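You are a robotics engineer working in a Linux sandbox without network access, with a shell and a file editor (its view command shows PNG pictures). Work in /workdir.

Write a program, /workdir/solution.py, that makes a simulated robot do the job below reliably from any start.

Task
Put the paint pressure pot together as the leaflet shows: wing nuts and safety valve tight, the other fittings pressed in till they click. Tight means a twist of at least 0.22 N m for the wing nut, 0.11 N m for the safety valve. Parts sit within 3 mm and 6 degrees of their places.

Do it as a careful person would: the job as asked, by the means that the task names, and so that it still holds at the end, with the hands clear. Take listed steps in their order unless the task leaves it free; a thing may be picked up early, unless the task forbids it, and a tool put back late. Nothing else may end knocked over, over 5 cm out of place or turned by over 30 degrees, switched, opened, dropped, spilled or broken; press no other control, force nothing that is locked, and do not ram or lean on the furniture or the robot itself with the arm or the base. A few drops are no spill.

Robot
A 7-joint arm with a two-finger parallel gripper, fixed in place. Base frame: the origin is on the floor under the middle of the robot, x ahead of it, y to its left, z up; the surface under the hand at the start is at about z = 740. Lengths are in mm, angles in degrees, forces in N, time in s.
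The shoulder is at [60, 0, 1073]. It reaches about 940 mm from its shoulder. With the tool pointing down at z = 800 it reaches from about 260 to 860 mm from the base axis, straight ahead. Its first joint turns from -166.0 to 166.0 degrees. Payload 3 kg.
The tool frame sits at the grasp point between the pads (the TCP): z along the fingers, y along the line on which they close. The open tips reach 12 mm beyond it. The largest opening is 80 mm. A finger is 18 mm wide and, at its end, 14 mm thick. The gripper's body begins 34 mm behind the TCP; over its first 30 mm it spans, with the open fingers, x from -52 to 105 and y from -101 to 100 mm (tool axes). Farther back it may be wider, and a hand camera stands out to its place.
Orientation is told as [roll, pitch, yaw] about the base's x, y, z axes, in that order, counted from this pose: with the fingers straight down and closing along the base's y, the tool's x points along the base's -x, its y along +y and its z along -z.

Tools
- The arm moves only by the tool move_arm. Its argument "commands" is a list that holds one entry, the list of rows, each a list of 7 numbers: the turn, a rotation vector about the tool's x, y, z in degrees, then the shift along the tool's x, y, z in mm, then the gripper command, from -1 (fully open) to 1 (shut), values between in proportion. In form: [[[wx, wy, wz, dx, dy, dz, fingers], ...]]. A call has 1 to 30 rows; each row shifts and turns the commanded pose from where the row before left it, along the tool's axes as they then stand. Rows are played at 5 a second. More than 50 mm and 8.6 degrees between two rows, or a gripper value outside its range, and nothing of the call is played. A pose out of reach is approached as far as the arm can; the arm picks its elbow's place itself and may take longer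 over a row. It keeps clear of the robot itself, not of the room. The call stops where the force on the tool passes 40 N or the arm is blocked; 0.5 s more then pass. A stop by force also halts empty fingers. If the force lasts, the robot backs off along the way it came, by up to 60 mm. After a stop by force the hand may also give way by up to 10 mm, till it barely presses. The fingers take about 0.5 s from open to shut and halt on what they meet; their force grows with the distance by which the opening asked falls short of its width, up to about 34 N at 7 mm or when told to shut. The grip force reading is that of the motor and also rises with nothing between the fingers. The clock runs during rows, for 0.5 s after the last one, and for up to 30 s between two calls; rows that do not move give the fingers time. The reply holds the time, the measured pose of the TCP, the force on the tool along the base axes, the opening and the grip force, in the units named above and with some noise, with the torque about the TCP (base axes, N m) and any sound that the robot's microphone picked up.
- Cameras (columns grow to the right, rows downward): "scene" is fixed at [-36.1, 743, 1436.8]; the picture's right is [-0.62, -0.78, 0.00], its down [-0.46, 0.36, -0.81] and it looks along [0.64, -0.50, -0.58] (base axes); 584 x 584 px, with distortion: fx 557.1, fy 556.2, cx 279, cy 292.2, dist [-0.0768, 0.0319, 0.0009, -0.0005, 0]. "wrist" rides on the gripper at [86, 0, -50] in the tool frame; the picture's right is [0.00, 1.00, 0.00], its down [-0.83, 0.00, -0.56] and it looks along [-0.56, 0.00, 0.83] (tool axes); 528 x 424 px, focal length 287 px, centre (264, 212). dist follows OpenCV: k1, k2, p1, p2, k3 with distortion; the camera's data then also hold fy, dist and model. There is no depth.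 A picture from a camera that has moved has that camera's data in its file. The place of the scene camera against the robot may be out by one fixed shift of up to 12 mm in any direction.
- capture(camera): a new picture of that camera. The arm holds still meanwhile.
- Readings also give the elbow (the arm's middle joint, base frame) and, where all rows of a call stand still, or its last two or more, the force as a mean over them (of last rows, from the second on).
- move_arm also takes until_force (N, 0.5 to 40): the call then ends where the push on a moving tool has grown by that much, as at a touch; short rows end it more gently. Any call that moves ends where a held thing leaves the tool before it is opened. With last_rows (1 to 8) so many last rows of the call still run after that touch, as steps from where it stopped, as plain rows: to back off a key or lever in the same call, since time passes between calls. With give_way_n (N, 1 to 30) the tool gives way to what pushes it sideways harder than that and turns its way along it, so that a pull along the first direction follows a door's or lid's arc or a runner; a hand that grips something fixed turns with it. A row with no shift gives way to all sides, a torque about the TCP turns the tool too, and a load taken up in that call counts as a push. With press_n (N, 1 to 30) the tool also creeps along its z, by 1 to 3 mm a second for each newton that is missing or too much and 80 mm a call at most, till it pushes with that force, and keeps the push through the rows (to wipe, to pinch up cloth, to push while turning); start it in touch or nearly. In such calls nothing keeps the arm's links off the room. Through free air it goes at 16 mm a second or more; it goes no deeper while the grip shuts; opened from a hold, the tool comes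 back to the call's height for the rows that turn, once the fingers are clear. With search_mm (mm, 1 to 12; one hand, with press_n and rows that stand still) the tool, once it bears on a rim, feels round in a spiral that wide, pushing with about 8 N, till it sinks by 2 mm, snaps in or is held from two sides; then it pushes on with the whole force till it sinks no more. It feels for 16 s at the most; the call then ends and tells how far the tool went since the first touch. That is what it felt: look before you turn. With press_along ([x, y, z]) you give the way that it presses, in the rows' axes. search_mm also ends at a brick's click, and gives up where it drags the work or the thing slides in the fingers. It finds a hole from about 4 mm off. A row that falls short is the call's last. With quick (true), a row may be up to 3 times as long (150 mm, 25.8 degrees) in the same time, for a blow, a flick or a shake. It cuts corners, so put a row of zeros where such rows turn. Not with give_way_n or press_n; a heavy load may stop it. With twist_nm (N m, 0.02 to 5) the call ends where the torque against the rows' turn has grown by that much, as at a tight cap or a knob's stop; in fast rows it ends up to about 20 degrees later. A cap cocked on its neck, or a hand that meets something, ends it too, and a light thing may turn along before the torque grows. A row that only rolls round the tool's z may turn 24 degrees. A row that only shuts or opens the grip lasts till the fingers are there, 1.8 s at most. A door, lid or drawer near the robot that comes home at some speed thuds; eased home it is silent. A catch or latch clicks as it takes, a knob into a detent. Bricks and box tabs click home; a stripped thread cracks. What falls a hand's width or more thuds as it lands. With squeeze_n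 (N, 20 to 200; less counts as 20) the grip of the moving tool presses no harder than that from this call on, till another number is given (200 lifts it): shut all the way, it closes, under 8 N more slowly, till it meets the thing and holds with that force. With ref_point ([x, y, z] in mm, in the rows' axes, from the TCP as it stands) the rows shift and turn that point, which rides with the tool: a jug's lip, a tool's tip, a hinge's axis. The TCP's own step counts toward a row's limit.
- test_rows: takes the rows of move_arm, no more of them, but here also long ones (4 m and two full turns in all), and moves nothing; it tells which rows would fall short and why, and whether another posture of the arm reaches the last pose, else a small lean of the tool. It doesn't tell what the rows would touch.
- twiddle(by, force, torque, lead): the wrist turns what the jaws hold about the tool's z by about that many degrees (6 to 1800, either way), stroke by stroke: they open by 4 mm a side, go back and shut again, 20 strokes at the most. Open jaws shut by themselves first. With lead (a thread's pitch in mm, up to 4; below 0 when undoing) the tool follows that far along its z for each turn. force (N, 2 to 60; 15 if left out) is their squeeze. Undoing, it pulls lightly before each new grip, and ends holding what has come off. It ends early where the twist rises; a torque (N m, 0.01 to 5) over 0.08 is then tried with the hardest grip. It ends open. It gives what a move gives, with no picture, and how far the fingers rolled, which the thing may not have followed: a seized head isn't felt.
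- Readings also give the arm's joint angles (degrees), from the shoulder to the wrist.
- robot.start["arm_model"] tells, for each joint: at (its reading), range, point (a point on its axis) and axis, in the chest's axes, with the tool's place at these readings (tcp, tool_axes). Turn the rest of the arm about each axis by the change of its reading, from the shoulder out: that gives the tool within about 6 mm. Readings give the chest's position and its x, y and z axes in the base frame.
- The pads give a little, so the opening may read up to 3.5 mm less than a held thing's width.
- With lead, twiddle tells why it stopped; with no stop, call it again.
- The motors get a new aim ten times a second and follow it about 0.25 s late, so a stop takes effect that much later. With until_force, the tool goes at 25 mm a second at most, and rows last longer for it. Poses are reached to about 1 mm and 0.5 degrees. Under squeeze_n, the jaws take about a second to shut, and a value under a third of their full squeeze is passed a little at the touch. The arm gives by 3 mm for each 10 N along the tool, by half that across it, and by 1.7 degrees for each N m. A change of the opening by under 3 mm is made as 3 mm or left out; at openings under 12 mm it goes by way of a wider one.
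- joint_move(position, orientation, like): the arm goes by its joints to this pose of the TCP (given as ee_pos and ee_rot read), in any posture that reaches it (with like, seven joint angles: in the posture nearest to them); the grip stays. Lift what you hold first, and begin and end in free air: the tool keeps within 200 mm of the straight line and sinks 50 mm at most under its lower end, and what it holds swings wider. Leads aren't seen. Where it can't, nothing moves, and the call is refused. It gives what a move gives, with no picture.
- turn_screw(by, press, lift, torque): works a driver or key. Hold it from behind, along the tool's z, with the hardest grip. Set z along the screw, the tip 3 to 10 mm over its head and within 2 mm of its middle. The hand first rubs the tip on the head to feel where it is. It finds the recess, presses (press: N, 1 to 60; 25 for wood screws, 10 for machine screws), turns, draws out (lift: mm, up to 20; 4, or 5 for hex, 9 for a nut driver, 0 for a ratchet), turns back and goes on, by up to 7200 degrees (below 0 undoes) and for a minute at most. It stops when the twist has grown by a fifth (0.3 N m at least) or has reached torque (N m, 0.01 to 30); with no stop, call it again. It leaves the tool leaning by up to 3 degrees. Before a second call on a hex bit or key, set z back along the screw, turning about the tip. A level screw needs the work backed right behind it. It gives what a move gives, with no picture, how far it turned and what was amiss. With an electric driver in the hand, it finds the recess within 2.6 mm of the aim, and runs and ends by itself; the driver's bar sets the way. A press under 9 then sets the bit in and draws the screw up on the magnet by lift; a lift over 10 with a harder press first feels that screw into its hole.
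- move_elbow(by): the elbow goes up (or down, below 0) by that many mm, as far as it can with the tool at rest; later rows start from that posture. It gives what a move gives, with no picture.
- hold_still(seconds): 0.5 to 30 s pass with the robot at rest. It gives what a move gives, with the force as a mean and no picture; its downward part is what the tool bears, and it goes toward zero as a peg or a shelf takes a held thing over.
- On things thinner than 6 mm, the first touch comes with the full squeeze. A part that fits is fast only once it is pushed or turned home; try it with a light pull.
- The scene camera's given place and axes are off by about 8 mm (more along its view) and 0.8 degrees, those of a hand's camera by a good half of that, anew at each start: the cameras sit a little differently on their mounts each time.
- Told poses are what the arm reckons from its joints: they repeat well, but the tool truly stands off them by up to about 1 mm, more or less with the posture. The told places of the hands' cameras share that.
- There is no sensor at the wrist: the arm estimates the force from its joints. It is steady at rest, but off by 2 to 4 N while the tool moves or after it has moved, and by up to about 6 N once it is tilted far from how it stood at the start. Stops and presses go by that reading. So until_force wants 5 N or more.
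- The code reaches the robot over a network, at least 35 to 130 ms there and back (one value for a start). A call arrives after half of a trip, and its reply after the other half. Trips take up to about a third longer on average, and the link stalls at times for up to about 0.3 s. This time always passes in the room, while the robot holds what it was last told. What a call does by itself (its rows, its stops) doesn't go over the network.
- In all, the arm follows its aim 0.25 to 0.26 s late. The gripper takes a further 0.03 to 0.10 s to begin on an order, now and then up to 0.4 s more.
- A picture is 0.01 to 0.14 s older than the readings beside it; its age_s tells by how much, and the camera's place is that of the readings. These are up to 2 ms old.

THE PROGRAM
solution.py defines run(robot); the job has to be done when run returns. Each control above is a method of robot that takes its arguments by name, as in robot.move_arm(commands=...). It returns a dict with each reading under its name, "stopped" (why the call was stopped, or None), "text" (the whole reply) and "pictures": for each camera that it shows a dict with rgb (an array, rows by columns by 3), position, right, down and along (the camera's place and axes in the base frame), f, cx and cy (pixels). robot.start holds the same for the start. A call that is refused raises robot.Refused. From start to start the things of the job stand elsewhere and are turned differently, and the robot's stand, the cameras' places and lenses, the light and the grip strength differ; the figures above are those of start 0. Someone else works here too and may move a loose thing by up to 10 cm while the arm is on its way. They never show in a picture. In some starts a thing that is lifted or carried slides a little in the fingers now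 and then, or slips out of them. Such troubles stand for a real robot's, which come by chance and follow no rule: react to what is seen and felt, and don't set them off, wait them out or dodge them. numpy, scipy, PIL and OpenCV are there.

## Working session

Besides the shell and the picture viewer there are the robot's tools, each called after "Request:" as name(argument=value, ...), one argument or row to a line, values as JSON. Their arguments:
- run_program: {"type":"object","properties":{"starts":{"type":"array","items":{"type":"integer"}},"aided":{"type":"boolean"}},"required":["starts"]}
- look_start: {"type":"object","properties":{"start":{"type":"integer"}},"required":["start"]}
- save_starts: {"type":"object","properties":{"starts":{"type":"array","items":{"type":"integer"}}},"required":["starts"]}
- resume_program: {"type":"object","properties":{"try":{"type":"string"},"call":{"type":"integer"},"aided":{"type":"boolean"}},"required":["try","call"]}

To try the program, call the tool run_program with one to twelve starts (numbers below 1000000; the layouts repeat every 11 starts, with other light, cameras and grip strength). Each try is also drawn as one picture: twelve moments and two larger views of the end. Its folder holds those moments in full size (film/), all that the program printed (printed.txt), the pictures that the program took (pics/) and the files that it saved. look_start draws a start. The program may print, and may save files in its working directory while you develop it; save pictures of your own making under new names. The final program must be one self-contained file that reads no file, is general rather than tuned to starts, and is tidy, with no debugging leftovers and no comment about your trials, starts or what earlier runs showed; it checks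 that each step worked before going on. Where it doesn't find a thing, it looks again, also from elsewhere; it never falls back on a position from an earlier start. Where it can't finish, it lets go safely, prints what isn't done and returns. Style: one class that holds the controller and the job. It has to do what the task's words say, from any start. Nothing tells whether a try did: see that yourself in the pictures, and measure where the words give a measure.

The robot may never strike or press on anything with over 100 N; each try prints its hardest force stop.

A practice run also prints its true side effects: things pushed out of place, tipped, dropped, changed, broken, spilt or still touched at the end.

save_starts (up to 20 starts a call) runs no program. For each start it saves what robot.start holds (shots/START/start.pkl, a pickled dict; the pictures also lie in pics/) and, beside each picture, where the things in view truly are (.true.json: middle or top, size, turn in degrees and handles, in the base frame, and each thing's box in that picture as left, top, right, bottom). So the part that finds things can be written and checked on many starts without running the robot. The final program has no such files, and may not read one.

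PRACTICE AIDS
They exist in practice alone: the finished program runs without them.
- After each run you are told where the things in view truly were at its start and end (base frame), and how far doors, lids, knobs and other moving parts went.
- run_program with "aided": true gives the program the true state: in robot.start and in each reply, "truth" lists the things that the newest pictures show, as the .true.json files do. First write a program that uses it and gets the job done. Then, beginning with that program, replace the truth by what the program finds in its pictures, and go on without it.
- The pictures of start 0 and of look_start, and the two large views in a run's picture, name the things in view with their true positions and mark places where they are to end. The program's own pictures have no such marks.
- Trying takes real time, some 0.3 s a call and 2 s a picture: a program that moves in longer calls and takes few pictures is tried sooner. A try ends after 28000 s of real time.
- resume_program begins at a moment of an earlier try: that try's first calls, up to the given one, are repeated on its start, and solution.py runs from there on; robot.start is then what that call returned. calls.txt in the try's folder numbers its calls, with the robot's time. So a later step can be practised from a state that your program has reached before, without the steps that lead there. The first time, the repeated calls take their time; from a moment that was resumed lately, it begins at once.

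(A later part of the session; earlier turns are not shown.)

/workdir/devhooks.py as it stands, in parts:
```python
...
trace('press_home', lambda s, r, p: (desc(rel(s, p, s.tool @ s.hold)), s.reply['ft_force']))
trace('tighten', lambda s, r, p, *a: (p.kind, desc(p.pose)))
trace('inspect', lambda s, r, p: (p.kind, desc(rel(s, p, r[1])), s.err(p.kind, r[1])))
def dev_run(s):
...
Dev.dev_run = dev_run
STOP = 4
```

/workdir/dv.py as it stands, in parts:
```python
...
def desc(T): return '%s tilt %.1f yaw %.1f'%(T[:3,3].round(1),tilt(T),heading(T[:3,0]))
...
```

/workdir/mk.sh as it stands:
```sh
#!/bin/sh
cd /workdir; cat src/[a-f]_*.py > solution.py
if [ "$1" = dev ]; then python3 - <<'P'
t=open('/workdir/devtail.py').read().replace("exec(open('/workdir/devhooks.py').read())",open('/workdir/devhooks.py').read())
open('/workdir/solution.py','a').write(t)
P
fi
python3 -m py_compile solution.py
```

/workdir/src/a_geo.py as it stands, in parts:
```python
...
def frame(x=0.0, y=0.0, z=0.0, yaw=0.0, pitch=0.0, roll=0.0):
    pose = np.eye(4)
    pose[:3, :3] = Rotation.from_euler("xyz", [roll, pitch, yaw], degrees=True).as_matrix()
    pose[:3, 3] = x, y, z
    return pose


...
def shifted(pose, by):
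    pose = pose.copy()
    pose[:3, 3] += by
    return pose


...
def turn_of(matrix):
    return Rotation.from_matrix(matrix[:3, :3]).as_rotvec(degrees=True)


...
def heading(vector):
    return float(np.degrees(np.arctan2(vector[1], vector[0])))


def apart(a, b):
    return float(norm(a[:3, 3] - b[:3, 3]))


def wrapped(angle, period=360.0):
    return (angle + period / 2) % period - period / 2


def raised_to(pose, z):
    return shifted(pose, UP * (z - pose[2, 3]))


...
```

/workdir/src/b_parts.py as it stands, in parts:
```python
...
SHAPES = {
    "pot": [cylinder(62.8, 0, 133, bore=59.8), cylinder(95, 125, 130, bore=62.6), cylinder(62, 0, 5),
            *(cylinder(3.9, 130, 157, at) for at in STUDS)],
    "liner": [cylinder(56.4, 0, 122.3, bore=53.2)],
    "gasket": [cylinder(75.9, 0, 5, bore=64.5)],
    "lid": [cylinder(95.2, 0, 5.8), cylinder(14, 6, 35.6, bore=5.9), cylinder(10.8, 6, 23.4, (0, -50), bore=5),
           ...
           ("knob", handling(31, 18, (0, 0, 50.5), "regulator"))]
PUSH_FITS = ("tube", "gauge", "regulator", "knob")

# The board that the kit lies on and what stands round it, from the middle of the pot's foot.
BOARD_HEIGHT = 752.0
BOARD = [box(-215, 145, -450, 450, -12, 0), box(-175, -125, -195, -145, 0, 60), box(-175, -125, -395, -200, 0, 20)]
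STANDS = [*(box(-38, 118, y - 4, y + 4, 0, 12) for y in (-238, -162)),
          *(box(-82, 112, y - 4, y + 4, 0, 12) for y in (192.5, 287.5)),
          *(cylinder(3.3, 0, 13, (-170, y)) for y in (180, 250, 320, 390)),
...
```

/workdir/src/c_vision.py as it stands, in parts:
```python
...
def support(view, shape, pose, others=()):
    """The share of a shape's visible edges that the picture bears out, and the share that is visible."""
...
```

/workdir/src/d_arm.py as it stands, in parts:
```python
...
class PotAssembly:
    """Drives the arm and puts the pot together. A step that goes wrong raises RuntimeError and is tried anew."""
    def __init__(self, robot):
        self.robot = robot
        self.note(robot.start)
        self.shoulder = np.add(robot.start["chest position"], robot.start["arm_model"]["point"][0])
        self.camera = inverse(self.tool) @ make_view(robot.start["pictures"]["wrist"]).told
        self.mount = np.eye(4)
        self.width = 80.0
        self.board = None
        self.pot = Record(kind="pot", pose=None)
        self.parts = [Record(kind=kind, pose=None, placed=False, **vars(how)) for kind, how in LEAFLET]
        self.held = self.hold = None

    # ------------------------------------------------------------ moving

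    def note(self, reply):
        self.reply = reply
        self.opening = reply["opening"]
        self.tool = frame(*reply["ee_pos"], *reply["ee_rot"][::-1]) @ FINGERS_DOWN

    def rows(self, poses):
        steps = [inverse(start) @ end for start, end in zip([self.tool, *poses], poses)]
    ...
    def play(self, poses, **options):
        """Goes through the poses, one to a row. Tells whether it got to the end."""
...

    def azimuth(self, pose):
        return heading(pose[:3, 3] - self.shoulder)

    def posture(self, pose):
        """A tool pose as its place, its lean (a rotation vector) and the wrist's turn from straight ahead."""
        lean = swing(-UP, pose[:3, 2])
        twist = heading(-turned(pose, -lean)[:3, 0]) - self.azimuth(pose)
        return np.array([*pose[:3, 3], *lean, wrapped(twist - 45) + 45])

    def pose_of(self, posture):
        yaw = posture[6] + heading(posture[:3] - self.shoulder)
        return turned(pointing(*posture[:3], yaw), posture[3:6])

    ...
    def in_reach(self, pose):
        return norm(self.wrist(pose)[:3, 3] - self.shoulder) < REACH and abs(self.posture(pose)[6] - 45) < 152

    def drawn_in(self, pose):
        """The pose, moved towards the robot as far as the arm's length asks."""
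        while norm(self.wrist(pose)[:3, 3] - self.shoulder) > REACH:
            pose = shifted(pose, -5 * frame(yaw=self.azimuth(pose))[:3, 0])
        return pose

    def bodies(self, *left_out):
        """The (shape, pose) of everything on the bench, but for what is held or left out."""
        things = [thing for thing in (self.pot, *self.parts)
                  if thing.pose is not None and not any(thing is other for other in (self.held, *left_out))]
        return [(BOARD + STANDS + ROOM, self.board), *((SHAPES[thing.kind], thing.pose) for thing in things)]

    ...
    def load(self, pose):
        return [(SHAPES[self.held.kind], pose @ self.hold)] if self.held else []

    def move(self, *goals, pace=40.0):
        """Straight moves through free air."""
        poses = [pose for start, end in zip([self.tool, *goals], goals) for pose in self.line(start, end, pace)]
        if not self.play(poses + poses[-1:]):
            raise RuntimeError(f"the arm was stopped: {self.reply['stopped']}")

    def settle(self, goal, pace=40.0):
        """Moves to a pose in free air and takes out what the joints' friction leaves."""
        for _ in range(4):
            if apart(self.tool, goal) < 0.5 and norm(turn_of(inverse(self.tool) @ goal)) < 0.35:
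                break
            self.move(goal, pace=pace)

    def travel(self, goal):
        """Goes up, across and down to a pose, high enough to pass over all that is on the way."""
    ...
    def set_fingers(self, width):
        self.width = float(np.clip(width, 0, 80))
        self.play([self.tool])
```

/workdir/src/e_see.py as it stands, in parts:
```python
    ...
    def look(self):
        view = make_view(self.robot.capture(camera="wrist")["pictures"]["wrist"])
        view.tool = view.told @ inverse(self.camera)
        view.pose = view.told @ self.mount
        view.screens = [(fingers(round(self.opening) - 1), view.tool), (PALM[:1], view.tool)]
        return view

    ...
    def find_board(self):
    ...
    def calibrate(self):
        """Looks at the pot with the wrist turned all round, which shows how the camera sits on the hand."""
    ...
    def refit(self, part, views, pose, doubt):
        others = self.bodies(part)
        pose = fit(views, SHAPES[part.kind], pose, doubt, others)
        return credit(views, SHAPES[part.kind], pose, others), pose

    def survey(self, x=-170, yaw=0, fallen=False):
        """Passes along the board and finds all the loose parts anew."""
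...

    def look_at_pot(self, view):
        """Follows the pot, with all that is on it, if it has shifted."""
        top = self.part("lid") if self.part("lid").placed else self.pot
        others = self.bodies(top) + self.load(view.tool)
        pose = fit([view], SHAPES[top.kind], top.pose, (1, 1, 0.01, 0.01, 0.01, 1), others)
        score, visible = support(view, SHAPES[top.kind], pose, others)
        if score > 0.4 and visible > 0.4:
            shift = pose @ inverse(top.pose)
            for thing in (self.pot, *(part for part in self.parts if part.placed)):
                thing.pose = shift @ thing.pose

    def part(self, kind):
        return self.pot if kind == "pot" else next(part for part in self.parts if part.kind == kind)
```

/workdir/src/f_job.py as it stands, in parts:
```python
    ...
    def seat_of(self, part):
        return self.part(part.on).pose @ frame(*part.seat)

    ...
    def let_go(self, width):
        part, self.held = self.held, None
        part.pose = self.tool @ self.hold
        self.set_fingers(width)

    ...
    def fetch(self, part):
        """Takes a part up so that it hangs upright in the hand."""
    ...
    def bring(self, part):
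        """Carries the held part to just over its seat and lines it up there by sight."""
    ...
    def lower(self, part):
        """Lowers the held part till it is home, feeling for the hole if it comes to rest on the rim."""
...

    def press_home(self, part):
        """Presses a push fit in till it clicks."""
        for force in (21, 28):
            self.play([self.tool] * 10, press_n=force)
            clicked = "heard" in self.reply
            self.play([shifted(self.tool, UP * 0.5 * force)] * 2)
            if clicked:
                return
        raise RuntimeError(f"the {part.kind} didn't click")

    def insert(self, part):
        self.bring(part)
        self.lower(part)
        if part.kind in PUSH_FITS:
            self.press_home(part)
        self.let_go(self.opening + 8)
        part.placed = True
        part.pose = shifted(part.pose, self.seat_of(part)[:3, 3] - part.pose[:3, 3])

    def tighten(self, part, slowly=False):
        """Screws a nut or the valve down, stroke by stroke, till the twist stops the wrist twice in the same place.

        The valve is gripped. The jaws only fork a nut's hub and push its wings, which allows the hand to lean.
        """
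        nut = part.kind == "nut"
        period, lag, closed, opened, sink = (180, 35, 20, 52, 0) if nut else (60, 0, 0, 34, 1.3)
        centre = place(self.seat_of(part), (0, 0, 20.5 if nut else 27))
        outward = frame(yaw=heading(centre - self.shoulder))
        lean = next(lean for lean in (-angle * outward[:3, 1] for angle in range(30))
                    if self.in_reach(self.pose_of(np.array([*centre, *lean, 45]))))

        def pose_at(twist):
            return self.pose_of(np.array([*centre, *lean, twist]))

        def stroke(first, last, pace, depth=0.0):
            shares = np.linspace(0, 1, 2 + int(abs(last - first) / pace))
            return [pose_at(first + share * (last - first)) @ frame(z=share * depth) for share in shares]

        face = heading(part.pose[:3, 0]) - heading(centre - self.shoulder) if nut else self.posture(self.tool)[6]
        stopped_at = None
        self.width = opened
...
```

Request:
resume_program(
  try="020_start0",
  call=175,
  aided=true,
)

```text
start 0: the program ran to its end; ended at 360 s after 25 calls; force stops 0; side effects: none; picture: runs/021_start0/film.png
truly, at the start (base frame, mm): pot liner middle [776.0, -227.0, 813.0], turned 46.0 degrees; lid gasket middle [746.0, -55.0, 766.0], turned -90.0 degrees; pot lid middle [721.0, 385.0, 782.0], turned -90.0 degrees; wing nut middle [496.0, 532.0, 760.0], turned -108.0 degrees; wing nut middle [507.0, 453.0, 760.0], turned -92.0 degrees; wing nut middle [572.0, 449.0, 760.0], turned 73.0 degrees; wing nut middle [483.0, 608.0, 748.0], turned 17.0 degrees; pickup tube middle [556.0, -25.0, 837.0], turned -90.0 degrees; air regulator middle [556.0, -90.0, 789.0], turned -90.0 degrees; regulator knob middle [635.0, -45.0, 763.0], turned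 84.0 degrees; pressure gauge middle [493.0, -212.0, 773.0], turned -177.0 degrees; safety valve middle [556.0, -225.0, 785.0], turned -90.0 degrees; pressure pot middle [706.0, 145.0, 831.0], turned -90.0 degrees
truly, at the end (base frame, mm): pot lid middle [703.0, 145.0, 906.0], turned -94.0 degrees; wing nut middle [496.0, 535.0, 760.0], turned -108.0 degrees; wing nut middle [507.0, 450.0, 760.0], turned -92.0 degrees; wing nut middle [573.0, 451.0, 760.0], turned 73.0 degrees; wing nut middle [650.0, 206.0, 904.0], turned -83.0 degrees; pickup tube middle [556.0, -25.0, 837.0], turned -90.0 degrees; air regulator middle [556.0, -90.0, 789.0], turned -90.0 degrees; regulator knob middle [635.0, -45.0, 763.0], turned 84.0 degrees; pressure gauge middle [493.0, -212.0, 773.0], turned -177.0 degrees; safety valve middle [556.0, -225.0, 785.0], turned -90.0 degrees; pressure pot middle [704.0, 143.0, 831.0], turned -94.0 degrees; paint pot board middle [671.0, 145.0, 776.0], turned -90.0 degrees; leaflet middle [1054.0, 362.0, 873.0], turned -83.0 degrees
8 120 337.0 [645.6, 205.2, 913.3] 19.3 F [1.7, -2.6, -2.6] Tz 0.07 op 20.6 0.6 None 
    [('nut', [647.0, 204.0, 904.0], 54.0), ('pot', [706.0, 145.0, 831.0], -90.0)]
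1 0 338.1 [645.5, 205.2, 914.5] 19.4 F [0.5, -0.6, -2.2] Tz -0.02 op 51.7 0.0 None 
9 -180 340.5 [645.9, 205.1, 914.1] -160.3 F [0.6, -0.3, 0.2] Tz -0.02 op 51.7 0.1 None 
1 0 341.5 [645.9, 205.1, 913.7] -160.6 F [0.7, -1.4, 0.2] Tz 0.13 op 19.7 1.1 None 
    [('nut', [647.0, 204.0, 904.0], 54.0), ('pot', [706.0, 145.0, 831.0], -90.0)]
12 120 344.7 [647.6, 206.6, 913.7] 82.4 F [9.3, -0.3, -0.4] Tz 1.66 op 25.9 25.4 None 
    [('nut', [649.0, 205.0, 904.0], -47.0), ('pot', [704.0, 143.0, 831.0], -93.0)]
30 120 347.8 [648.8, 207.5, 914.5] 59.0 F [3.3, 2.0, 0.8] Tz 0.96 op 23.9 25.8 stopped in row 8: the torque grew by the amount asked; the commanded pose is now the measured one 
    [('nut', [649.0, 206.0, 904.0], -74.0), ('pot', [704.0, 143.0, 831.0], -94.0)]
3 0 349.1 [648.8, 207.7, 915.0] 58.5 F [3.9, 0.7, -0.1] Tz 0.69 op 24.1 20.2 None 
2 3 350.6 [648.8, 207.9, 915.5] 55.9 F [2.1, -0.3, 0.8] Tz 0.81 op 25.6 22.5 None 
    [('nut', [649.0, 206.0, 904.0], -74.0), ('pot', [704.0, 143.0, 831.0], -94.0)]
2 3 352.2 [649.0, 208.1, 915.5] 53.7 F [1.9, -0.8, -0.2] Tz 1.32 op 26.3 33.5 None 
    [('nut', [649.0, 206.0, 904.0], -75.0), ('pot', [704.0, 143.0, 831.0], -94.0)]
2 3 353.3 [649.3, 208.2, 915.9] 51.7 F [5.8, 0.6, -2.7] Tz 1.93 op 26.5 33.7 None 
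    [('nut', [650.0, 206.0, 904.0], -77.0), ('pot', [704.0, 143.0, 831.0], -94.0)]
2 3 354.4 [649.4, 208.3, 915.9] 49.0 F [6.4, 0.5, -0.2] Tz 2.25 op 26.5 33.6 None 
    [('nut', [650.0, 206.0, 904.0], -80.0), ('pot', [704.0, 143.0, 831.0], -94.0)]
2 3 355.5 [649.7, 208.5, 915.9] 46.0 F [6.8, 0.1, -0.6] Tz 2.16 op 26.5 33.9 None 
    [('nut', [650.0, 206.0, 904.0], -83.0), ('pot', [704.0, 143.0, 831.0], -94.0)]
5 -20 357.6 [649.2, 206.6, 915.7] 62.2 F [-0.2, 0.1, -1.3] Tz 0.02 op 27.0 0.0 stopped in row 5: the held thing left the tool; the commanded pose is now the measured one 
    [('nut', [650.0, 206.0, 904.0], -83.0), ('pot', [704.0, 143.0, 831.0], -94.0)]
1 0 358.7 [649.4, 206.4, 915.7] 62.1 F [-0.2, 0.2, -1.4] Tz 0.03 op 51.9 0.1 None 
2 -10 359.7 [649.6, 206.2, 915.9] 72.1 F [-1.1, -0.2, -2.3] Tz 0.0 op 51.9 0.1 None
```

```bash
cd /workdir; cat > x1.py <<'E'
import numpy as np
def run(robot):
    def go(rolls, width, **k):
        l = robot.move_arm(commands=[[[0,0,float(w),0,0,0,1-width/40] for w in rolls]], **k)
        print(sum(rolls), l['ee_pos'], l['ee_rot'][2], 'F', l['ft_force'], 'Tz', l['wrist_torque'][2], 'op', l['opening'], l['gripper_force'], (l['stopped'] or '')[:40], l.get('heard',''), end=' ')
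        return l
    def nut():
        l = robot.capture(camera='wrist')
        print([t['yaw'] for t in l['truth'] if t['name'] in ('wing nut','pressure pot') and t['centre'][2]>800])
    go([15]*8, 20); nut()
    go([0], 52); go([-20]*9, 52); go([0], 20); nut()
    for i in range(16):
        l = go([8], 20); nut()
        if l['gripper_force'] > 22: break
    go([0], 52); go([-10]*4, 52); go([0], 20); nut()
    go([3]*28, 20, twist_nm=0.4); nut()
E
cp x1.py solution.py
```

```text
(no output)
```

Request:
resume_program(
  try="020_start0",
  call=175,
  aided=true,
)

```text
start 0: the program ran to its end; ended at 362 s after 34 calls; force stops 0; side effects: pp nut3 is still touched; picture: runs/022_start0/film.png
truly, at the start (base frame, mm): pot liner middle [776.0, -227.0, 813.0], turned 46.0 degrees; lid gasket middle [746.0, -55.0, 766.0], turned -90.0 degrees; pot lid middle [721.0, 385.0, 782.0], turned -90.0 degrees; wing nut middle [496.0, 532.0, 760.0], turned -108.0 degrees; wing nut middle [507.0, 453.0, 760.0], turned -92.0 degrees; wing nut middle [572.0, 449.0, 760.0], turned 73.0 degrees; wing nut middle [483.0, 608.0, 748.0], turned 17.0 degrees; pickup tube middle [556.0, -25.0, 837.0], turned -90.0 degrees; air regulator middle [556.0, -90.0, 789.0], turned -90.0 degrees; regulator knob middle [635.0, -45.0, 763.0], turned 84.0 degrees; pressure gauge middle [493.0, -212.0, 773.0], turned -177.0 degrees; safety valve middle [556.0, -225.0, 785.0], turned -90.0 degrees; pressure pot middle [706.0, 145.0, 831.0], turned -90.0 degrees
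truly, at the end (base frame, mm): pot lid middle [704.0, 147.0, 906.0], turned -90.0 degrees; wing nut middle [496.0, 535.0, 760.0], turned -108.0 degrees; wing nut middle [507.0, 450.0, 760.0], turned -92.0 degrees; wing nut middle [573.0, 451.0, 760.0], turned 73.0 degrees; wing nut middle [647.0, 204.0, 904.0], turned -23.0 degrees; pickup tube middle [556.0, -25.0, 837.0], turned -90.0 degrees; air regulator middle [556.0, -90.0, 789.0], turned -90.0 degrees; regulator knob middle [635.0, -45.0, 763.0], turned 84.0 degrees; pressure gauge middle [493.0, -212.0, 773.0], turned -177.0 degrees; safety valve middle [556.0, -225.0, 785.0], turned -90.0 degrees; pressure pot middle [705.0, 145.0, 831.0], turned -90.0 degrees; paint pot board middle [671.0, 145.0, 776.0], turned -90.0 degrees; leaflet middle [1054.0, 362.0, 873.0], turned -83.0 degrees
120 [645.6, 205.2, 913.3] 19.3 F [1.7, -2.6, -2.6] Tz 0.07 op 20.6 0.6   [54.0, -90.0]
0 [645.5, 205.2, 914.5] 19.4 F [0.5, -0.7, -2.2] Tz -0.03 op 51.7 0.0   -180 [645.4, 206.0, 913.8] -160.4 F [-0.3, -0.3, 0.1] Tz -0.04 op 51.7 0.1   0 [646.1, 204.9, 913.9] -160.7 F [0.3, -1.2, -0.1] Tz 0.09 op 19.7 0.1   [54.0, -90.0]
8 [647.2, 205.1, 913.7] -168.8 F [3.0, -2.8, -1.1] Tz 0.12 op 20.4 3.2   [52.0, -90.0]
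8 [647.0, 204.7, 913.7] -176.2 F [-0.2, -3.0, 0.8] Tz 0.24 op 18.2 9.0 stopped in row 1: the held thing left th  [41.0, -90.0]
8 [647.2, 204.4, 913.7] 175.7 F [-0.6, -1.1, -0.2] Tz -0.02 op 20.2 0.2   [31.0, -90.0]
8 [647.2, 204.3, 913.6] 167.9 F [-0.9, -0.8, -1.7] Tz 0.01 op 20.0 0.0   [23.0, -90.0]
8 [647.1, 204.3, 913.4] 160.4 F [-0.2, -1.4, -0.7] Tz 0.45 op 20.3 18.8   [19.0, -90.0]
8 [647.0, 204.3, 913.5] 152.1 F [1.2, -1.3, -0.5] Tz 0.45 op 21.3 16.8   [15.0, -90.0]
8 [647.0, 204.3, 913.5] 144.6 F [-0.6, -0.5, 0.4] Tz 0.74 op 20.9 18.3   [7.0, -90.0]
8 [647.1, 204.3, 913.5] 137.0 F [-1.1, -2.8, -1.3] Tz 0.91 op 20.9 18.8   [0.0, -90.0]
8 [647.1, 204.3, 913.5] 129.2 F [-1.4, -1.2, -0.1] Tz 0.96 op 20.9 19.0   [-7.0, -90.0]
8 [647.2, 204.3, 913.5] 121.6 F [0.3, -1.1, -1.2] Tz 1.31 op 21.3 19.5   [-14.0, -90.0]
8 [647.3, 204.3, 913.5] 113.2 F [2.7, -1.9, -1.7] Tz 1.01 op 21.8 22.6   [-22.0, -90.0]
0 [647.2, 204.4, 913.5] 113.9 F [-0.1, -0.3, -0.9] Tz -0.06 op 51.7 0.0   -40 [647.1, 204.5, 913.9] 151.7 F [-0.3, -0.4, -0.4] Tz -0.05 op 51.7 0.0   0 [647.0, 204.6, 914.2] 151.6 F [-0.2, -0.5, -0.8] Tz -0.07 op 19.7 0.1   [-23.0, -90.0]
84 [646.8, 204.6, 913.9] 115.3 F [-1.5, -0.4, 2.0] Tz 0.32 op 20.3 16.6 stopped in row 14: the torque grew by th  [-23.0, -90.0]
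```

```bash
cd /workdir
python3 - <<'E'
import re
p='/workdir/src/d_arm.py'; s=open(p).read()
s=s.replace('''        self.held = self.hold = None
''','''        self.held = self.hold = None
        self.clicked = False
''')
s=s.replace('''        self.opening = reply["opening"]
''','''        self.opening = reply["opening"]
        if reply.get("heard"):
            self.clicked = True
''')
s=s.replace('''    def azimuth(self, pose):''','''    def roll(self, angle, pace=23.0, **options):
        """Sets the fingers, then turns the tool about its own axis: clockwise from above for a positive angle."""
        count, grip = 1 + int(abs(angle) / pace), 1 - self.width / 40
        rows = [[0, 0, float(step), 0, 0, 0, grip] for step in [0] + [angle / count] * count]
        self.note(self.robot.move_arm(commands=[rows], **options))

    def azimuth(self, pose):''')
s=s.replace('''        """Moves to a pose in free air and takes out what the joints' friction leaves."""
        for _ in range(4):
            if apart(self.tool, goal) < 0.5 and norm(turn_of(inverse(self.tool) @ goal)) < 0.35:
                break
            self.move(goal, pace=pace)
''','''        """Moves to a pose in free air and takes out what the joints' friction leaves, at the foot of what is held."""
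        foot = self.hold if self.held else np.eye(4)
        for _ in range(4):
            if apart(self.tool @ foot, goal @ foot) < 0.7 and norm(turn_of(inverse(self.tool) @ goal)) < 0.8:
                break
            self.move(goal, pace=pace)
''')
open(p,'w').write(s)

p='/workdir/src/e_see.py'; s=open(p).read()
a=s.index('    def look_at_pot'); b=s.index('    def part(self')
s=s[:a]+'''    def look_at_pot(self, view):
        """Follows the pot, with all that is on it, if it has shifted. The lid has a little play on its studs."""
        lid, fitted = self.part("lid"), [self.pot, *(part for part in self.parts if part.placed)]
        on_studs = [self.pot, *(part for part in fitted if part.kind == "nut")]
        for base, riders, doubt in ((lid, fitted, 1), (self.pot, on_studs, 0.4)) if lid.placed else ((self.pot, fitted, 1),):
            others = self.bodies(base) + self.load(view.tool)
            pose = fit([view], SHAPES[base.kind], base.pose, (doubt, doubt, 0.01, 0.01, 0.01, doubt ** 3), others)
            if support(view, SHAPES[base.kind], pose, others)[0] > 0.4:
                shift = pose @ inverse(base.pose)
                for thing in riders:
                    thing.pose = shift @ thing.pose

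'''+s[b:]
open(p,'w').write(s)

p='/workdir/src/f_job.py'; s=open(p).read()
a=s.index('    def press_home'); 
s=s[:a]+'''    def press_home(self, part):
        """Presses a push fit in till it clicks."""
        for force in (21, 28):
            self.play([self.tool] * 10, press_n=force)
            self.play([shifted(self.tool, UP * 0.5 * force)] * 2)
            if self.clicked:
                return
        raise RuntimeError(f"the {part.kind} didn't click")

    def insert(self, part):
        self.bring(part)
        self.clicked = False
        self.lower(part)
        if part.kind in PUSH_FITS:
            self.press_home(part)
        self.let_go(self.opening + 8)
        part.placed = True
        part.pose = raised_to(part.pose, self.seat_of(part)[2, 3])

    def tighten(self, part):
        """Screws a nut or the valve down, stroke by stroke, till the wrist feels that it is tight.

        The valve is gripped. The jaws only fork a nut's hub and push its wings, which allows the hand to lean.
        """
        screw = SCREWS[part.kind]
        seat = self.seat_of(part)
        centre = (seat[:3, 3] + raised_to(part.pose, seat[2, 3])[:3, 3]) / 2 + UP * screw.height
        outward = heading(centre - self.shoulder)
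        lean = next(lean for lean in (-angle * frame(yaw=outward)[:3, 1] for angle in range(30))
                    if self.in_reach(self.pose_of(np.array([*centre, *lean, 45]))))

        def pose_at(twist):
            return self.pose_of(np.array([*centre, *lean, twist]))

        face = heading(part.pose[:3, 0]) - outward
        if apart(self.tool, pose_at(0)) > 15:
            self.width = screw.open
            self.travel(shifted(pose_at(wrapped(face - 60, screw.period) + 60), UP * 30))
        self.set_fingers(screw.open)
        self.settle(pose_at(self.posture(self.tool)[6]), pace=8)
        loaded = part.turned > screw.turns * 360
        while part.turned < 2 * screw.turns * 360:
            first = face + screw.period * ((185 - face) // screw.period)
            if loaded and -5 < face < 185:
                first = face
            self.roll(self.posture(self.tool)[6] - first)
            self.width = screw.shut
            pace = 3 if loaded else 11 if part.turned > (screw.turns - 1.2) * 360 else 23
            self.roll(min(first + 95, 28 * pace), pace, twist_nm=screw.stop)
            twist, torque, stopped = self.posture(self.tool)[6], self.reply["wrist_torque"][2], self.reply["stopped"]
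            self.width = screw.open
            if stopped or torque > screw.enough:
                self.set_fingers(screw.open)
                torque -= self.reply["wrist_torque"][2]
                self.settle(pose_at(twist))
            part.turned += max(first - twist - screw.lag, 0)
            face = min(first, twist + screw.lag)
            part.pose = frame(*centre - UP * screw.height, face + outward)
            if loaded and torque > screw.enough:
                return torque
            loaded = torque > screw.enough / 2 and bool(stopped) or torque > screw.enough
        raise RuntimeError(f"the {part.kind} doesn't get tight")

    def inspect(self, part):
        """Lifts the hand off a fitted part and sees whether it sits on its seat."""
        self.move(self.drawn_in(shifted(self.tool, UP * 55)), pace=20)
        view = self.look()
        self.look_at_pot(view)
        score, pose = self.refit(part, [view], part.pose, (2, 2, 2, 1, 1, 10 if part.kind != "lid" else 1))
        return score, pose

    def assemble(self, part):
        if not part.placed:
            if self.held is not part:
                self.fetch(part)
            self.insert(part)
        if part.kind in SCREWS:
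            self.tighten(part)
        self.inspect(part)

    def run(self):
        self.find_board()
        self.calibrate()
        self.survey()
        for part in self.parts:
            self.assemble(part)


def run(robot):
    PotAssembly(robot).run()
'''
open(p,'w').write(s)
p='/workdir/src/b_parts.py'; s=open(p).read()
s=s.replace('''PUSH_FITS = ("tube", "gauge", "regulator", "knob")
''','''PUSH_FITS = ("tube", "gauge", "regulator", "knob")

# The jaws work at height over the seat, between the openings shut and open. They fit again every period degrees and
# turn by lag before the part follows. A stroke ends at the twist stop, and enough (N m) is well over what is asked.
SCREWS = {"nut": Record(height=20.5, shut=20, open=52, period=180, lag=37, turns=6.2, stop=0.55, enough=0.42),
          "valve": Record(height=27, shut=0, open=34, period=60, lag=0, turns=3.6, stop=0.35, enough=0.24)}
''')
open(p,'w').write(s)
p='/workdir/src/d_arm.py'; s=open(p).read()
s=s.replace("placed=False, **vars(how))","placed=False, turned=0.0, **vars(how))")
s=s.replace('''        self.robot = robot
        self.note(robot.start)''','''        self.robot = robot
        self.clicked = False
        self.note(robot.start)''').replace('''        self.held = self.hold = None
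        self.clicked = False
''','''        self.held = self.hold = None
''')
open(p,'w').write(s)
p='/workdir/devhooks.py'; s=open(p).read()
s=s.replace("STOP = 4","STOP = 12").replace("(p.kind, desc(p.pose)))\ntrace('inspect'","(p.kind, desc(p.pose), 'torque %.2f turned %.0f' % (r, p.turned)))\ntrace('inspect'")
open(p,'w').write(s)
E
./mk.sh dev
```

```text
(no output)
```

Request:
run_program(
  starts=[0],
  aided=true,
)

```text
start 0: the program ran to its end; ended at 1039 s after 514 calls; force stops 0; side effects: none; picture: runs/023_start0/film.png
truly, at the start (base frame, mm): pot liner middle [776.0, -227.0, 813.0], turned 46.0 degrees; lid gasket middle [746.0, -55.0, 766.0], turned -90.0 degrees; pot lid middle [721.0, 385.0, 782.0], turned -90.0 degrees; wing nut middle [496.0, 532.0, 760.0], turned -108.0 degrees; wing nut middle [507.0, 453.0, 760.0], turned -92.0 degrees; wing nut middle [572.0, 449.0, 760.0], turned 73.0 degrees; wing nut middle [483.0, 608.0, 748.0], turned 17.0 degrees; pickup tube middle [556.0, -25.0, 837.0], turned -90.0 degrees; air regulator middle [556.0, -90.0, 789.0], turned -90.0 degrees; regulator knob middle [635.0, -45.0, 763.0], turned 84.0 degrees; pressure gauge middle [493.0, -212.0, 773.0], turned -177.0 degrees; safety valve middle [556.0, -225.0, 785.0], turned -90.0 degrees; pressure pot middle [706.0, 145.0, 831.0], turned -90.0 degrees
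truly, at the end (base frame, mm): pot lid middle [704.0, 145.0, 905.0], turned -92.0 degrees; wing nut middle [644.0, 87.0, 904.0], turned 15.0 degrees; wing nut middle [764.0, 201.0, 904.0], turned 9.0 degrees; wing nut middle [761.0, 84.0, 904.0], turned 9.0 degrees; wing nut middle [647.0, 204.0, 904.0], turned 2.0 degrees; pickup tube middle [705.0, 191.0, 856.0], turned -72.0 degrees; air regulator middle [704.0, 145.0, 940.0], turned -92.0 degrees; regulator knob middle [704.0, 145.0, 971.0], turned 113.0 degrees; pressure gauge middle [702.0, 95.0, 918.0], turned -138.0 degrees; safety valve middle [654.0, 146.0, 919.0], turned -72.0 degrees; pressure pot middle [704.0, 144.0, 831.0], turned -91.0 degrees; paint pot board middle [671.0, 145.0, 776.0], turned -90.0 degrees
```

```bash
cd /workdir; sed -n '/STATE survey/,$p' runs/023_start0/log.txt | grep -v 'plan_grip\|hunt' | cut -c1-170
```

```text
[24] STATE survey t 43.8 cpu 46
[26] refit liner 0.95 [ 774.3 -226.9  751.6] t0.1 y-0.0
[26] locate liner True [ 774.3 -226.9  751.6] t0.1 y-0.0 ERR [-1.6  0.1 -0.2] (true t0 y46.0)
[28] refit liner 0.87 [ 774.2 -226.7  751.7] t0.1 y-0.0
[28] locate liner True [ 774.2 -226.7  751.7] t0.1 y-0.0 ERR [-1.7  0.3 -0.1] (true t0 y46.0)
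[33] pick liner op 2.2 hold [  0.1 -54.8 120.7] [-0.0, -0.0, -1.0]
[34] look_at_hold 0.76 [ -0.  -54.4 121. ] [-0.   0.2  0. ] ERR [-1.1  0.2 -0.1] (true t0 y46.0)
[36] look_at_hold 0.78 [ -0.3 -54.6 121.3] [-0.   0.1  0. ] ERR [-1.4  0.4  0. ] (true t0 y96.0)
[36] look_at_pot [704.6 145.2 752. ] t0.0 y-0.0 ERR [-1.4  0.2 -0.5] (true t0 y-90.0)
[38] bring [  0.2  -0.2 132.4] t0.2 y49.9
[41] lower [-0.6 -0.  20.2] t0.3 y49.9 [0.0, -1.4, -2.5]
[44] look_at_pot [704.5 145.2 752. ] t0.0 y-0.1 ERR [-1.5  0.2 -0.5] (true t0 y-90.0)
[44] refit liner 0.89 [702.4 146.8 756.8] t0.0 y49.8
[44] inspect liner [-2.   1.6 -0.2] t0.0 y49.9 ERR [-1.5 -0.2 -0.1] (true t0 y96.0)
[44] STATE liner t 107.8 cpu 48
[46] refit gasket 0.88 [744.6 -54.7 764.1] t0.2 y-0.0
[46] locate gasket True [744.6 -54.7 764.1] t0.2 y-0.0 ERR [-1.4  0.3  0.6] (true t0 y-90.0)
[53] pick gasket op 10.8 hold [ 0.1 70.2 13. ] [0.0, 0.0, -1.0]
[54] look_at_hold 0.66 [ 0.5 69.7 13.6] [-0.4 -0.3  0. ] ERR [-0.9  1.  -0.7] (true t0 y-89.0)
[56] look_at_hold 0.83 [ 1.8 69.9 13.1] [-0.1 -0.2  0. ] ERR [-1.7  0.3 -0.1] (true t0 y-109.0)
[56] look_at_pot [704.7 145.4 752. ] t0.0 y0.0 ERR [-1.3  0.4 -0.5] (true t0 y-90.0)
[58] bring [-0.  -0.5  6.9] t0.1 y-20.1
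[59] lower [-0.   0.9  2.5] t0.1 y-20.1 [0.8, -2.1, 0.0]
[62] look_at_pot [704.7 145.5 752. ] t0.0 y-0.0 ERR [-1.3  0.5 -0.5] (true t0 y-90.0)
[62] refit gasket 0.90 [704.7 147.2 881.9] t0.1 y-20.2
[62] inspect gasket [-0.   1.7 -0.1] t0.1 y-20.1 ERR [-1.3  0.2  0.4] (true t0 y-109.0)
[62] STATE gasket t 130.9 cpu 49
[64] refit lid 0.83 [719.6 385.4 764. ] t0.2 y0.1
[64] locate lid True [719.6 385.4 764. ] t0.2 y0.1 ERR [-1.3  0.4 -0.2] (true t0 y-90.0)
[69] pick lid op 27.3 hold [ 0.1 -0.  26.5] [-0.0, 0.0, -1.0]
[70] look_at_hold 0.63 [ 1.   0.  26.7] [-0.   0.2  0. ] ERR [-1.2  0.9  0.3] (true t0 y-90.0)
[72] look_at_hold 0.60 [ 1.  -0.  26.7] [-0.1  0.1  0. ] ERR [-1.4  0.2  0.1] (true t0 y-90.0)
[72] look_at_pot [704.7 145.5 752. ] t0.0 y-0.0 ERR [-1.3  0.5 -0.5] (true t0 y-90.0)
[74] bring [-0.5  0.1 26.1] t0.0 y0.1
[76] lower [ 0.4 -0.6 -0.1] t0.1 y0.1 [0.0, -1.1, -4.0]
[79] look_at_pot [704.1 145.4 752. ] t0.0 y-0.4 ERR [-1.9  0.4 -0.5] (true t0 y-90.0)
[79] refit lid 0.73 [704.  146.1 887. ] t0.1 y-0.3
[79] inspect lid [-0.1  0.7 -0. ] t0.1 y0.2 ERR [-1.   0.1 -0.2] (true t0 y-90.0)
[79] STATE lid t 156.0 cpu 50
[81] refit nut 0.68 [477.4 619.2 747.8] t89.9 y17.0
[81] locate nut True [477.4 619.2 747.8] t89.9 y17.0 ERR [-2.3  0.6 -0.2] (true t90 y17.0)
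[86] pick nut op 39.8 hold [-13.6  -2.9   5.5] [0.98, 0.18, -0.0]
[93] stand_up [584.4 370.4 752. ] t0.0 y-129.8
[95] refit nut 0.08 [584.9 370.5 752. ] t0.9 y-132.5
[95] locate nut True [577.  378.1 752.4] t0.2 y54.2 ERR [-2.   0.1  0.5] (true t0 y54.0)
[100] pick nut op 16.1 hold [ 0.1  0.  16.2] [0.0, 0.0, -1.0]
[101] look_at_hold 0.62 [ 0.8  0.  16.6] [ 0.1  0.1 -0. ] ERR [-1.3 -0.1  0.2] (true t0 y54.0)
[103] look_at_hold 0.63 [ 0.8 -0.  16.6] [ 0.1  0.2 -0. ] ERR [-1.6 -0.1 -0.5] (true t0 y59.0)
[103] look_at_pot [704.4 145.3 752. ] t0.0 y-0.4 ERR [-1.6  0.3 -0.5] (true t0 y-90.0)
[107] bring [-0.1 -0.4 19.6] t0.1 y60.1
[109] lower [ 0.  -1.9  7.2] t0.2 y60.2 [0.5, -1.1, -0.6]
[153] tighten nut [646.2 203.4 893. ] t0.0 y177.3 torque 0.51 turned 2223
[155] look_at_pot [703.9 145.6 752. ] t0.0 y-0.6 ERR [-2.1  0.6 -0.5] (true t0 y-90.0)
[155] refit nut 0.70 [645.6 203.8 893. ] t0.3 y-176.8
[155] inspect nut [-0.1 -1.   0. ] t0.3 y-176.3 ERR [-1.4 -0.2  0.1] (true t0 y3.0)
[155] STATE nut t 324.6 cpu 55
[157] refit nut 0.49 [560.1 455.6 758.5] t89.4 y70.3
[157] locate nut True [561.  454.5 760.1] t90.1 y72.9 ERR [-1.4  0.3  0.1] (true t90 y73.0)
[162] pick nut op 39.2 hold [-16.6   0.1   4.6] [1.0, -0.0, 0.0]
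[169] stand_up [599.4 385.4 752. ] t0.0 y-129.4
[171] refit nut 0.12 [599.7 384.7 752. ] t0.0 y-132.9
[171] locate nut True [592.1 388.7 752.7] t1.1 y31.9 ERR [-1.8 -0.1  0.8] (true t0 y32.0)
[179] pick nut op 16.1 hold [ 0.2 -0.  15.6] [-0.02, -0.0, -1.0]
[180] look_at_hold 0.58 [-0.1 -0.  16.3] [ 0.1  0.4 -0. ] ERR [-2.   0.6 -0.1] (true t0 y32.0)
[182] look_at_hold 0.61 [-0.3 -0.1 16.4] [ 0.4 -0.   0. ] ERR [-1.6 -0.2 -0.3] (true t1 y50.0)
[182] look_at_pot [704.1 145.6 752. ] t0.0 y-0.1 ERR [-1.9  0.6 -0.5] (true t0 y-90.0)
[183] bring [-0.   0.4 19.9] t0.2 y50.5
[185] lower [ 0.8 -1.3  7. ] t0.1 y50.5 [-0.6, -0.8, -0.6]
[235] tighten nut [763.1  86.2 893. ] t0.0 y3.6 torque 0.52 turned 2207
[237] look_at_pot [703.7 144.9 752. ] t0.0 y-1.0 ERR [-1.3  0.9 -0.5] (true t0 y-91.0)
[237] refit nut 0.71 [761.6  85.4 892.7] t0.2 y9.1
[237] inspect nut [ 0.2  0.2 -0.3] t0.2 y10.1 ERR [-1.4  0.4 -0.2] (true t0 y9.0)
[237] STATE nut t 497.1 cpu 59
[239] refit nut 0.49 [506.  532.1 759.8] t90.2 y-106.5
[239] locate nut True [505.6 531.7 759.8] t89.5 y-108.4 ERR [-1.   0.2 -0.1] (true t90 y-108.0)
[244] pick nut op 39.2 hold [-16.8   0.5   5.2] [1.0, -0.0, -0.01]
[254] stand_up [599.4 385.4 752. ] t0.0 y-129.4
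[256] refit nut 0.07 [599.6 387.2 752.2] t0.6 y-126.0
[256] locate nut True [591.5 390.5 752.2] t0.2 y68.9 ERR [-1.5 -0.5  0.3] (true t0 y69.0)
[261] pick nut op 16.1 hold [ 0.4 -0.  16.1] [-0.0, -0.0, -1.0]
[262] look_at_hold 0.60 [ 0.9  0.  16.2] [ 0.2  0.3 -0. ] ERR [-1.2  0.6 -0.2] (true t0 y69.0)
[264] look_at_hold 0.57 [ 0.9 -0.  16.2] [ 0.4  0.2 -0. ] ERR [-1.2  0.  -0.7] (true t0 y49.0)
[264] look_at_pot [703.8 144.5 752. ] t0.0 y-1.7 ERR [-1.2  0.6 -0.5] (true t0 y-91.0)
[266] bring [ 0.1 -0.1 19.9] t0.2 y51.0
[268] lower [ 0.8 -2.2  7. ] t0.2 y51.0 [0.5, -0.8, 0.1]
[307] tighten nut [643.8  86.5 893. ] t0.0 y11.6 torque 0.59 turned 2198
[309] look_at_pot [704.4 144.8 752. ] t0.0 y-1.4 ERR [-0.6  0.8 -0.5] (true t0 y-91.0)
[309] refit nut 0.54 [643.4  87.1 892.5] t0.1 y15.1
[309] inspect nut [-0.9 -0.5 -0.5] t0.1 y16.5 ERR [-1.6  0.1 -0.4] (true t0 y15.0)
[309] STATE nut t 661.3 cpu 64
[311] refit nut 0.37 [517.  449.9 759.7] t90.1 y-93.7
[311] locate nut True [517.1 450.  759.4] t89.6 y-92.6 ERR [-1.   0.4 -0.5] (true t90 y-92.0)
[316] pick nut op 39.2 hold [-17.4  -0.7   6. ] [1.0, 0.0, -0.01]
[323] stand_up [584.4 385.4 752. ] t0.0 y-128.7
[325] refit nut 0.18 [585.2 385.6 752.1] t0.5 y-130.5
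[325] locate nut True [575.3 389.8 752. ] t0.9 y30.3 ERR [-1.6 -0.   0.1] (true t0 y30.0)
[330] pick nut op 16.1 hold [ 0.4  0.  16.4] [-0.01, -0.0, -1.0]
[331] look_at_hold 0.62 [ 0.3 -0.  16.5] [ 0.2  0.4 -0. ] ERR [-2.2  0.3  0.2] (true t0 y30.0)
[333] look_at_hold 0.59 [ 0.3 -0.  16.5] [ 0.2  0.4 -0. ] ERR [-1.2  0.3 -0.4] (true t1 y48.0)
[333] look_at_pot [703.8 144.7 752. ] t0.0 y-2.1 ERR [-1.1  0.7 -0.5] (true t0 y-91.0)
[334] bring [ 0.1  0.1 19.6] t0.2 y50.6
[336] lower [-1.  -0.4  7.1] t0.2 y50.6 [-0.1, 0.7, -0.8]
[372] tighten nut [764.2 201.1 893. ] t0.0 y-177.1 torque 0.49 turned 2206
[374] look_at_pot [703.3 144.5 752. ] t0.0 y-1.9 ERR [-1.7  0.5 -0.5] (true t0 y-91.0)
[374] refit nut 0.71 [763.6 201.6 892.7] t0.1 y-171.2
[374] inspect nut [-0.3  0.3 -0.3] t0.1 y-169.3 ERR [-1.4  0.5 -0.2] (true t0 y9.0)
[374] STATE nut t 817.8 cpu 68
[376] refit valve 0.70 [ 554.2 -225.2  761.1] t0.3 y-0.2
[376] locate valve True [ 554.2 -225.2  761.1] t0.3 y-0.2 ERR [-1.8 -0.1  1. ] (true t0 y-90.0)
[381] pick valve op 21.0 hold [ 0.  -0.  25.4] [-0.0, -0.0, -1.0]
[382] look_at_hold 0.63 [ 0.1 -0.1 25.3] [-0.1 -0.7  0. ] ERR [-2.1 -0.3  1. ] (true t0 y-90.0)
[384] look_at_hold 0.67 [ 0.1 -0.1 25.1] [-0.1 -1.   0. ] ERR [-1.8 -0.4  1.1] (true t0 y-72.0)
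[384] look_at_pot [703.4 144.1 752. ] t0.0 y-1.8 ERR [-1.6  0.1 -0.5] (true t0 y-91.0)
[386] bring [ 0.4 -0.2 14.9] t0.5 y20.0
[387] lower [-0.2 -1.5  4.8] t0.1 y19.9 [-1.1, -3.6, -0.5]
[438] tighten valve [652.7 145.9 895. ] t0.0 y165.0 torque 0.27 turned 1113
[440] look_at_pot [702.7 143.8 752. ] t0.0 y-1.8 ERR [-1.3 -0.2 -0.5] (true t0 y-91.0)
[440] refit valve 0.53 [652.9 146.6 895.6] t0.5 y146.7
[440] inspect valve [0.7 0.3 0.6] t0.5 y148.5 ERR [-1.2  0.4  1.5] (true t0 y-72.0)
[440] STATE valve t 918.7 cpu 69
[442] refit tube 0.74 [554.  -25.6 752. ] t0.3 y-0.0
[442] locate tube True [554.  -25.6 752. ] t0.3 y-0.0 ERR [-1.6 -0.3  0.5] (true t0 y-90.0)
[447] pick tube op 20.9 hold [  0.5  -0.  151.7] [-0.01, -0.0, -1.0]
[448] look_at_hold 0.63 [  4.5  -0.8 152.5] [ 0.3  2.2 -0. ] ERR [-2.3 -0.4 -1.2] (true t0 y-90.0)
[450] look_at_hold 0.78 [ -0.6  -1.2 152. ] [ 0.4 -0.   0. ] ERR [-0.9  0.7 -0.1] (true t2 y-72.0)
[450] look_at_pot [702.4 144.2 752. ] t0.0 y-1.7 ERR [-1.6  0.2 -0.5] (true t0 y-91.0)
[451] bring [  0.1   0.5 138.1] t0.3 y19.8
[454] lower [ 0.4 -1.5  0.7] t0.3 y19.7 [3.8, -2.9, 1.2]
[456] press_home [ 2.2 -1.4 -0.8] t0.5 y19.8 [5.6, -3.0, 0.3]
[459] look_at_pot [702.9 144.  752. ] t0.0 y-1.4 ERR [-1.1  0.  -0.5] (true t0 y-91.0)
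[459] refit tube 0.70 [704.2 191.3 770. ] t0.2 y18.6
[459] inspect tube [ 0.8  0.4 -0.5] t0.2 y20.0 ERR [-1.1  0.2 -0.5] (true t0 y-72.0)
[459] STATE tube t 952.3 cpu 70
[461] refit gauge 0.86 [ 491.1 -211.7  751.4] t0.5 y-0.0
[461] locate gauge True [ 491.2 -211.7  751.4] t0.5 y0.0 ERR [-1.6  0.2 -0.5] (true t0 y-177.0)
[466] pick gauge op 40.7 hold [ 0.8 -0.  36.3] [-0.01, 0.0, -1.0]
[467] look_at_hold 0.75 [-0.3 -0.3 36.4] [ 0.2  0.1 -0. ] ERR [-0.1  0.8 -0. ] (true t0 y-177.0)
[469] look_at_hold 0.76 [-0.4 -0.3 36.4] [ 0.2  0.1 -0. ] ERR [-0.7  0.6 -0.2] (true t0 y-138.0)
[469] look_at_pot [702.7 144.2 752. ] t0.0 y-1.6 ERR [-1.3  0.2 -0.5] (true t0 y-91.0)
[470] bring [ 0.4 -0.2 16.4] t0.1 y40.0
[471] lower [ 0.5 -0.5 -0.3] t0.3 y39.9 [4.1, -3.0, 0.0]
[473] press_home [ 1.3 -0.7 -1.7] t0.4 y39.8 [6.2, -2.6, 2.0]
[476] look_at_pot [702.8 144.1 752. ] t0.0 y-1.5 ERR [-1.2  0.1 -0.5] (true t0 y-91.0)
[476] refit gauge 0.91 [700.7  95.  896.5] t0.5 y38.0
[476] inspect gauge [-0.2 -0.2 -1.5] t0.6 y39.5 ERR [-1.2  0.1 -0.4] (true t0 y-138.0)
[476] STATE gauge t 979.7 cpu 71
[478] refit regulator 0.67 [554.7 -89.1 756.9] t0.3 y-0.0
[478] locate regulator True [554.7 -89.1 756.9] t0.3 y-0.0 ERR [-1.3  0.7 -0.9] (true t0 y-90.0)
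[486] pick regulator op 35.4 hold [-0.2  0.  34.6] [0.01, -0.0, -1.0]
[487] look_at_hold 0.50 [ 0.2 -0.3 34.1] [ 0.3 -0.3  0. ] ERR [-0.4  0.5 -0.2] (true t1 y-91.0)
[489] look_at_hold 0.49 [ 0.1 -0.3 34.1] [ 0.3 -0.2  0. ] ERR [-0.2  0.7 -0.6] (true t0 y-92.0)
[489] look_at_pot [703.3 144.3 752. ] t0.0 y-1.4 ERR [-0.7  0.3 -0.5] (true t0 y-91.0)
[490] bring [-0.2 -0.4 17. ] t0.2 y-0.2
[491] lower [ 0.1 -0.7  0.1] t0.2 y-0.2 [4.0, -2.9, -0.8]
[493] press_home [ 1.1 -1.  -1.4] t0.3 y-0.2 [4.0, -2.3, 0.6]
[496] look_at_pot [703.  144.3 752. ] t0.0 y-1.3 ERR [-1.   0.3 -0.5] (true t0 y-91.0)
[496] refit regulator 0.67 [702.7 146.  908.3] t0.5 y-1.3
[496] inspect regulator [ 0.3  0.6 -1.2] t0.5 y0.0 ERR [-1.3  0.7 -0.5] (true t0 y-92.0)
[496] STATE regulator t 1008.4 cpu 72
[498] refit knob 0.85 [633.1 -45.1 751.8] t1.0 y0.0
[498] locate knob True [633.1 -45.1 751.8] t1.0 y0.0 ERR [-1.7  0.1 -1.1] (true t0 y84.0)
[503] pick knob op 30.9 hold [-2.3  0.  18.7] [0.12, -0.0, -0.99]
[504] look_at_hold 0.72 [-2.3 -0.2 18.5] [-0.1 -9.1  0. ] ERR [-1.1  0.4 -1.5] (true t0 y84.0)
[506] look_at_hold 0.65 [-1.5 -0.1 18.2] [ 0.  -6.4  0. ] ERR [-2.1  0.2 -1.8] (true t1 y113.0)
[506] look_at_pot [702.8 144.3 752. ] t0.0 y-1.4 ERR [-1.1  0.3 -0.5] (true t0 y-91.0)
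[507] bring [ 0.1 -0.3 16.5] t0.3 y30.1
[509] lower [-0.9 -1.3  0.5] t0.6 y30.3 [1.0, 0.8, -0.5]
[511] press_home [-0.3 -1.1 -0.6] t0.9 y30.3 [4.6, 3.2, 2.9]
[514] look_at_pot [702.8 144.  752. ] t0.0 y-1.4 ERR [-1.2  0.  -0.5] (true t0 y-91.0)
[514] refit knob 0.77 [701.7 144.5 959.2] t0.7 y29.9
[514] inspect knob [-1.3  0.5 -0.7] t0.9 y31.4 ERR [-2.2 -0.6 -1.7] (true t0 y113.0)
[514] STATE knob t 1038.5 cpu 74
```

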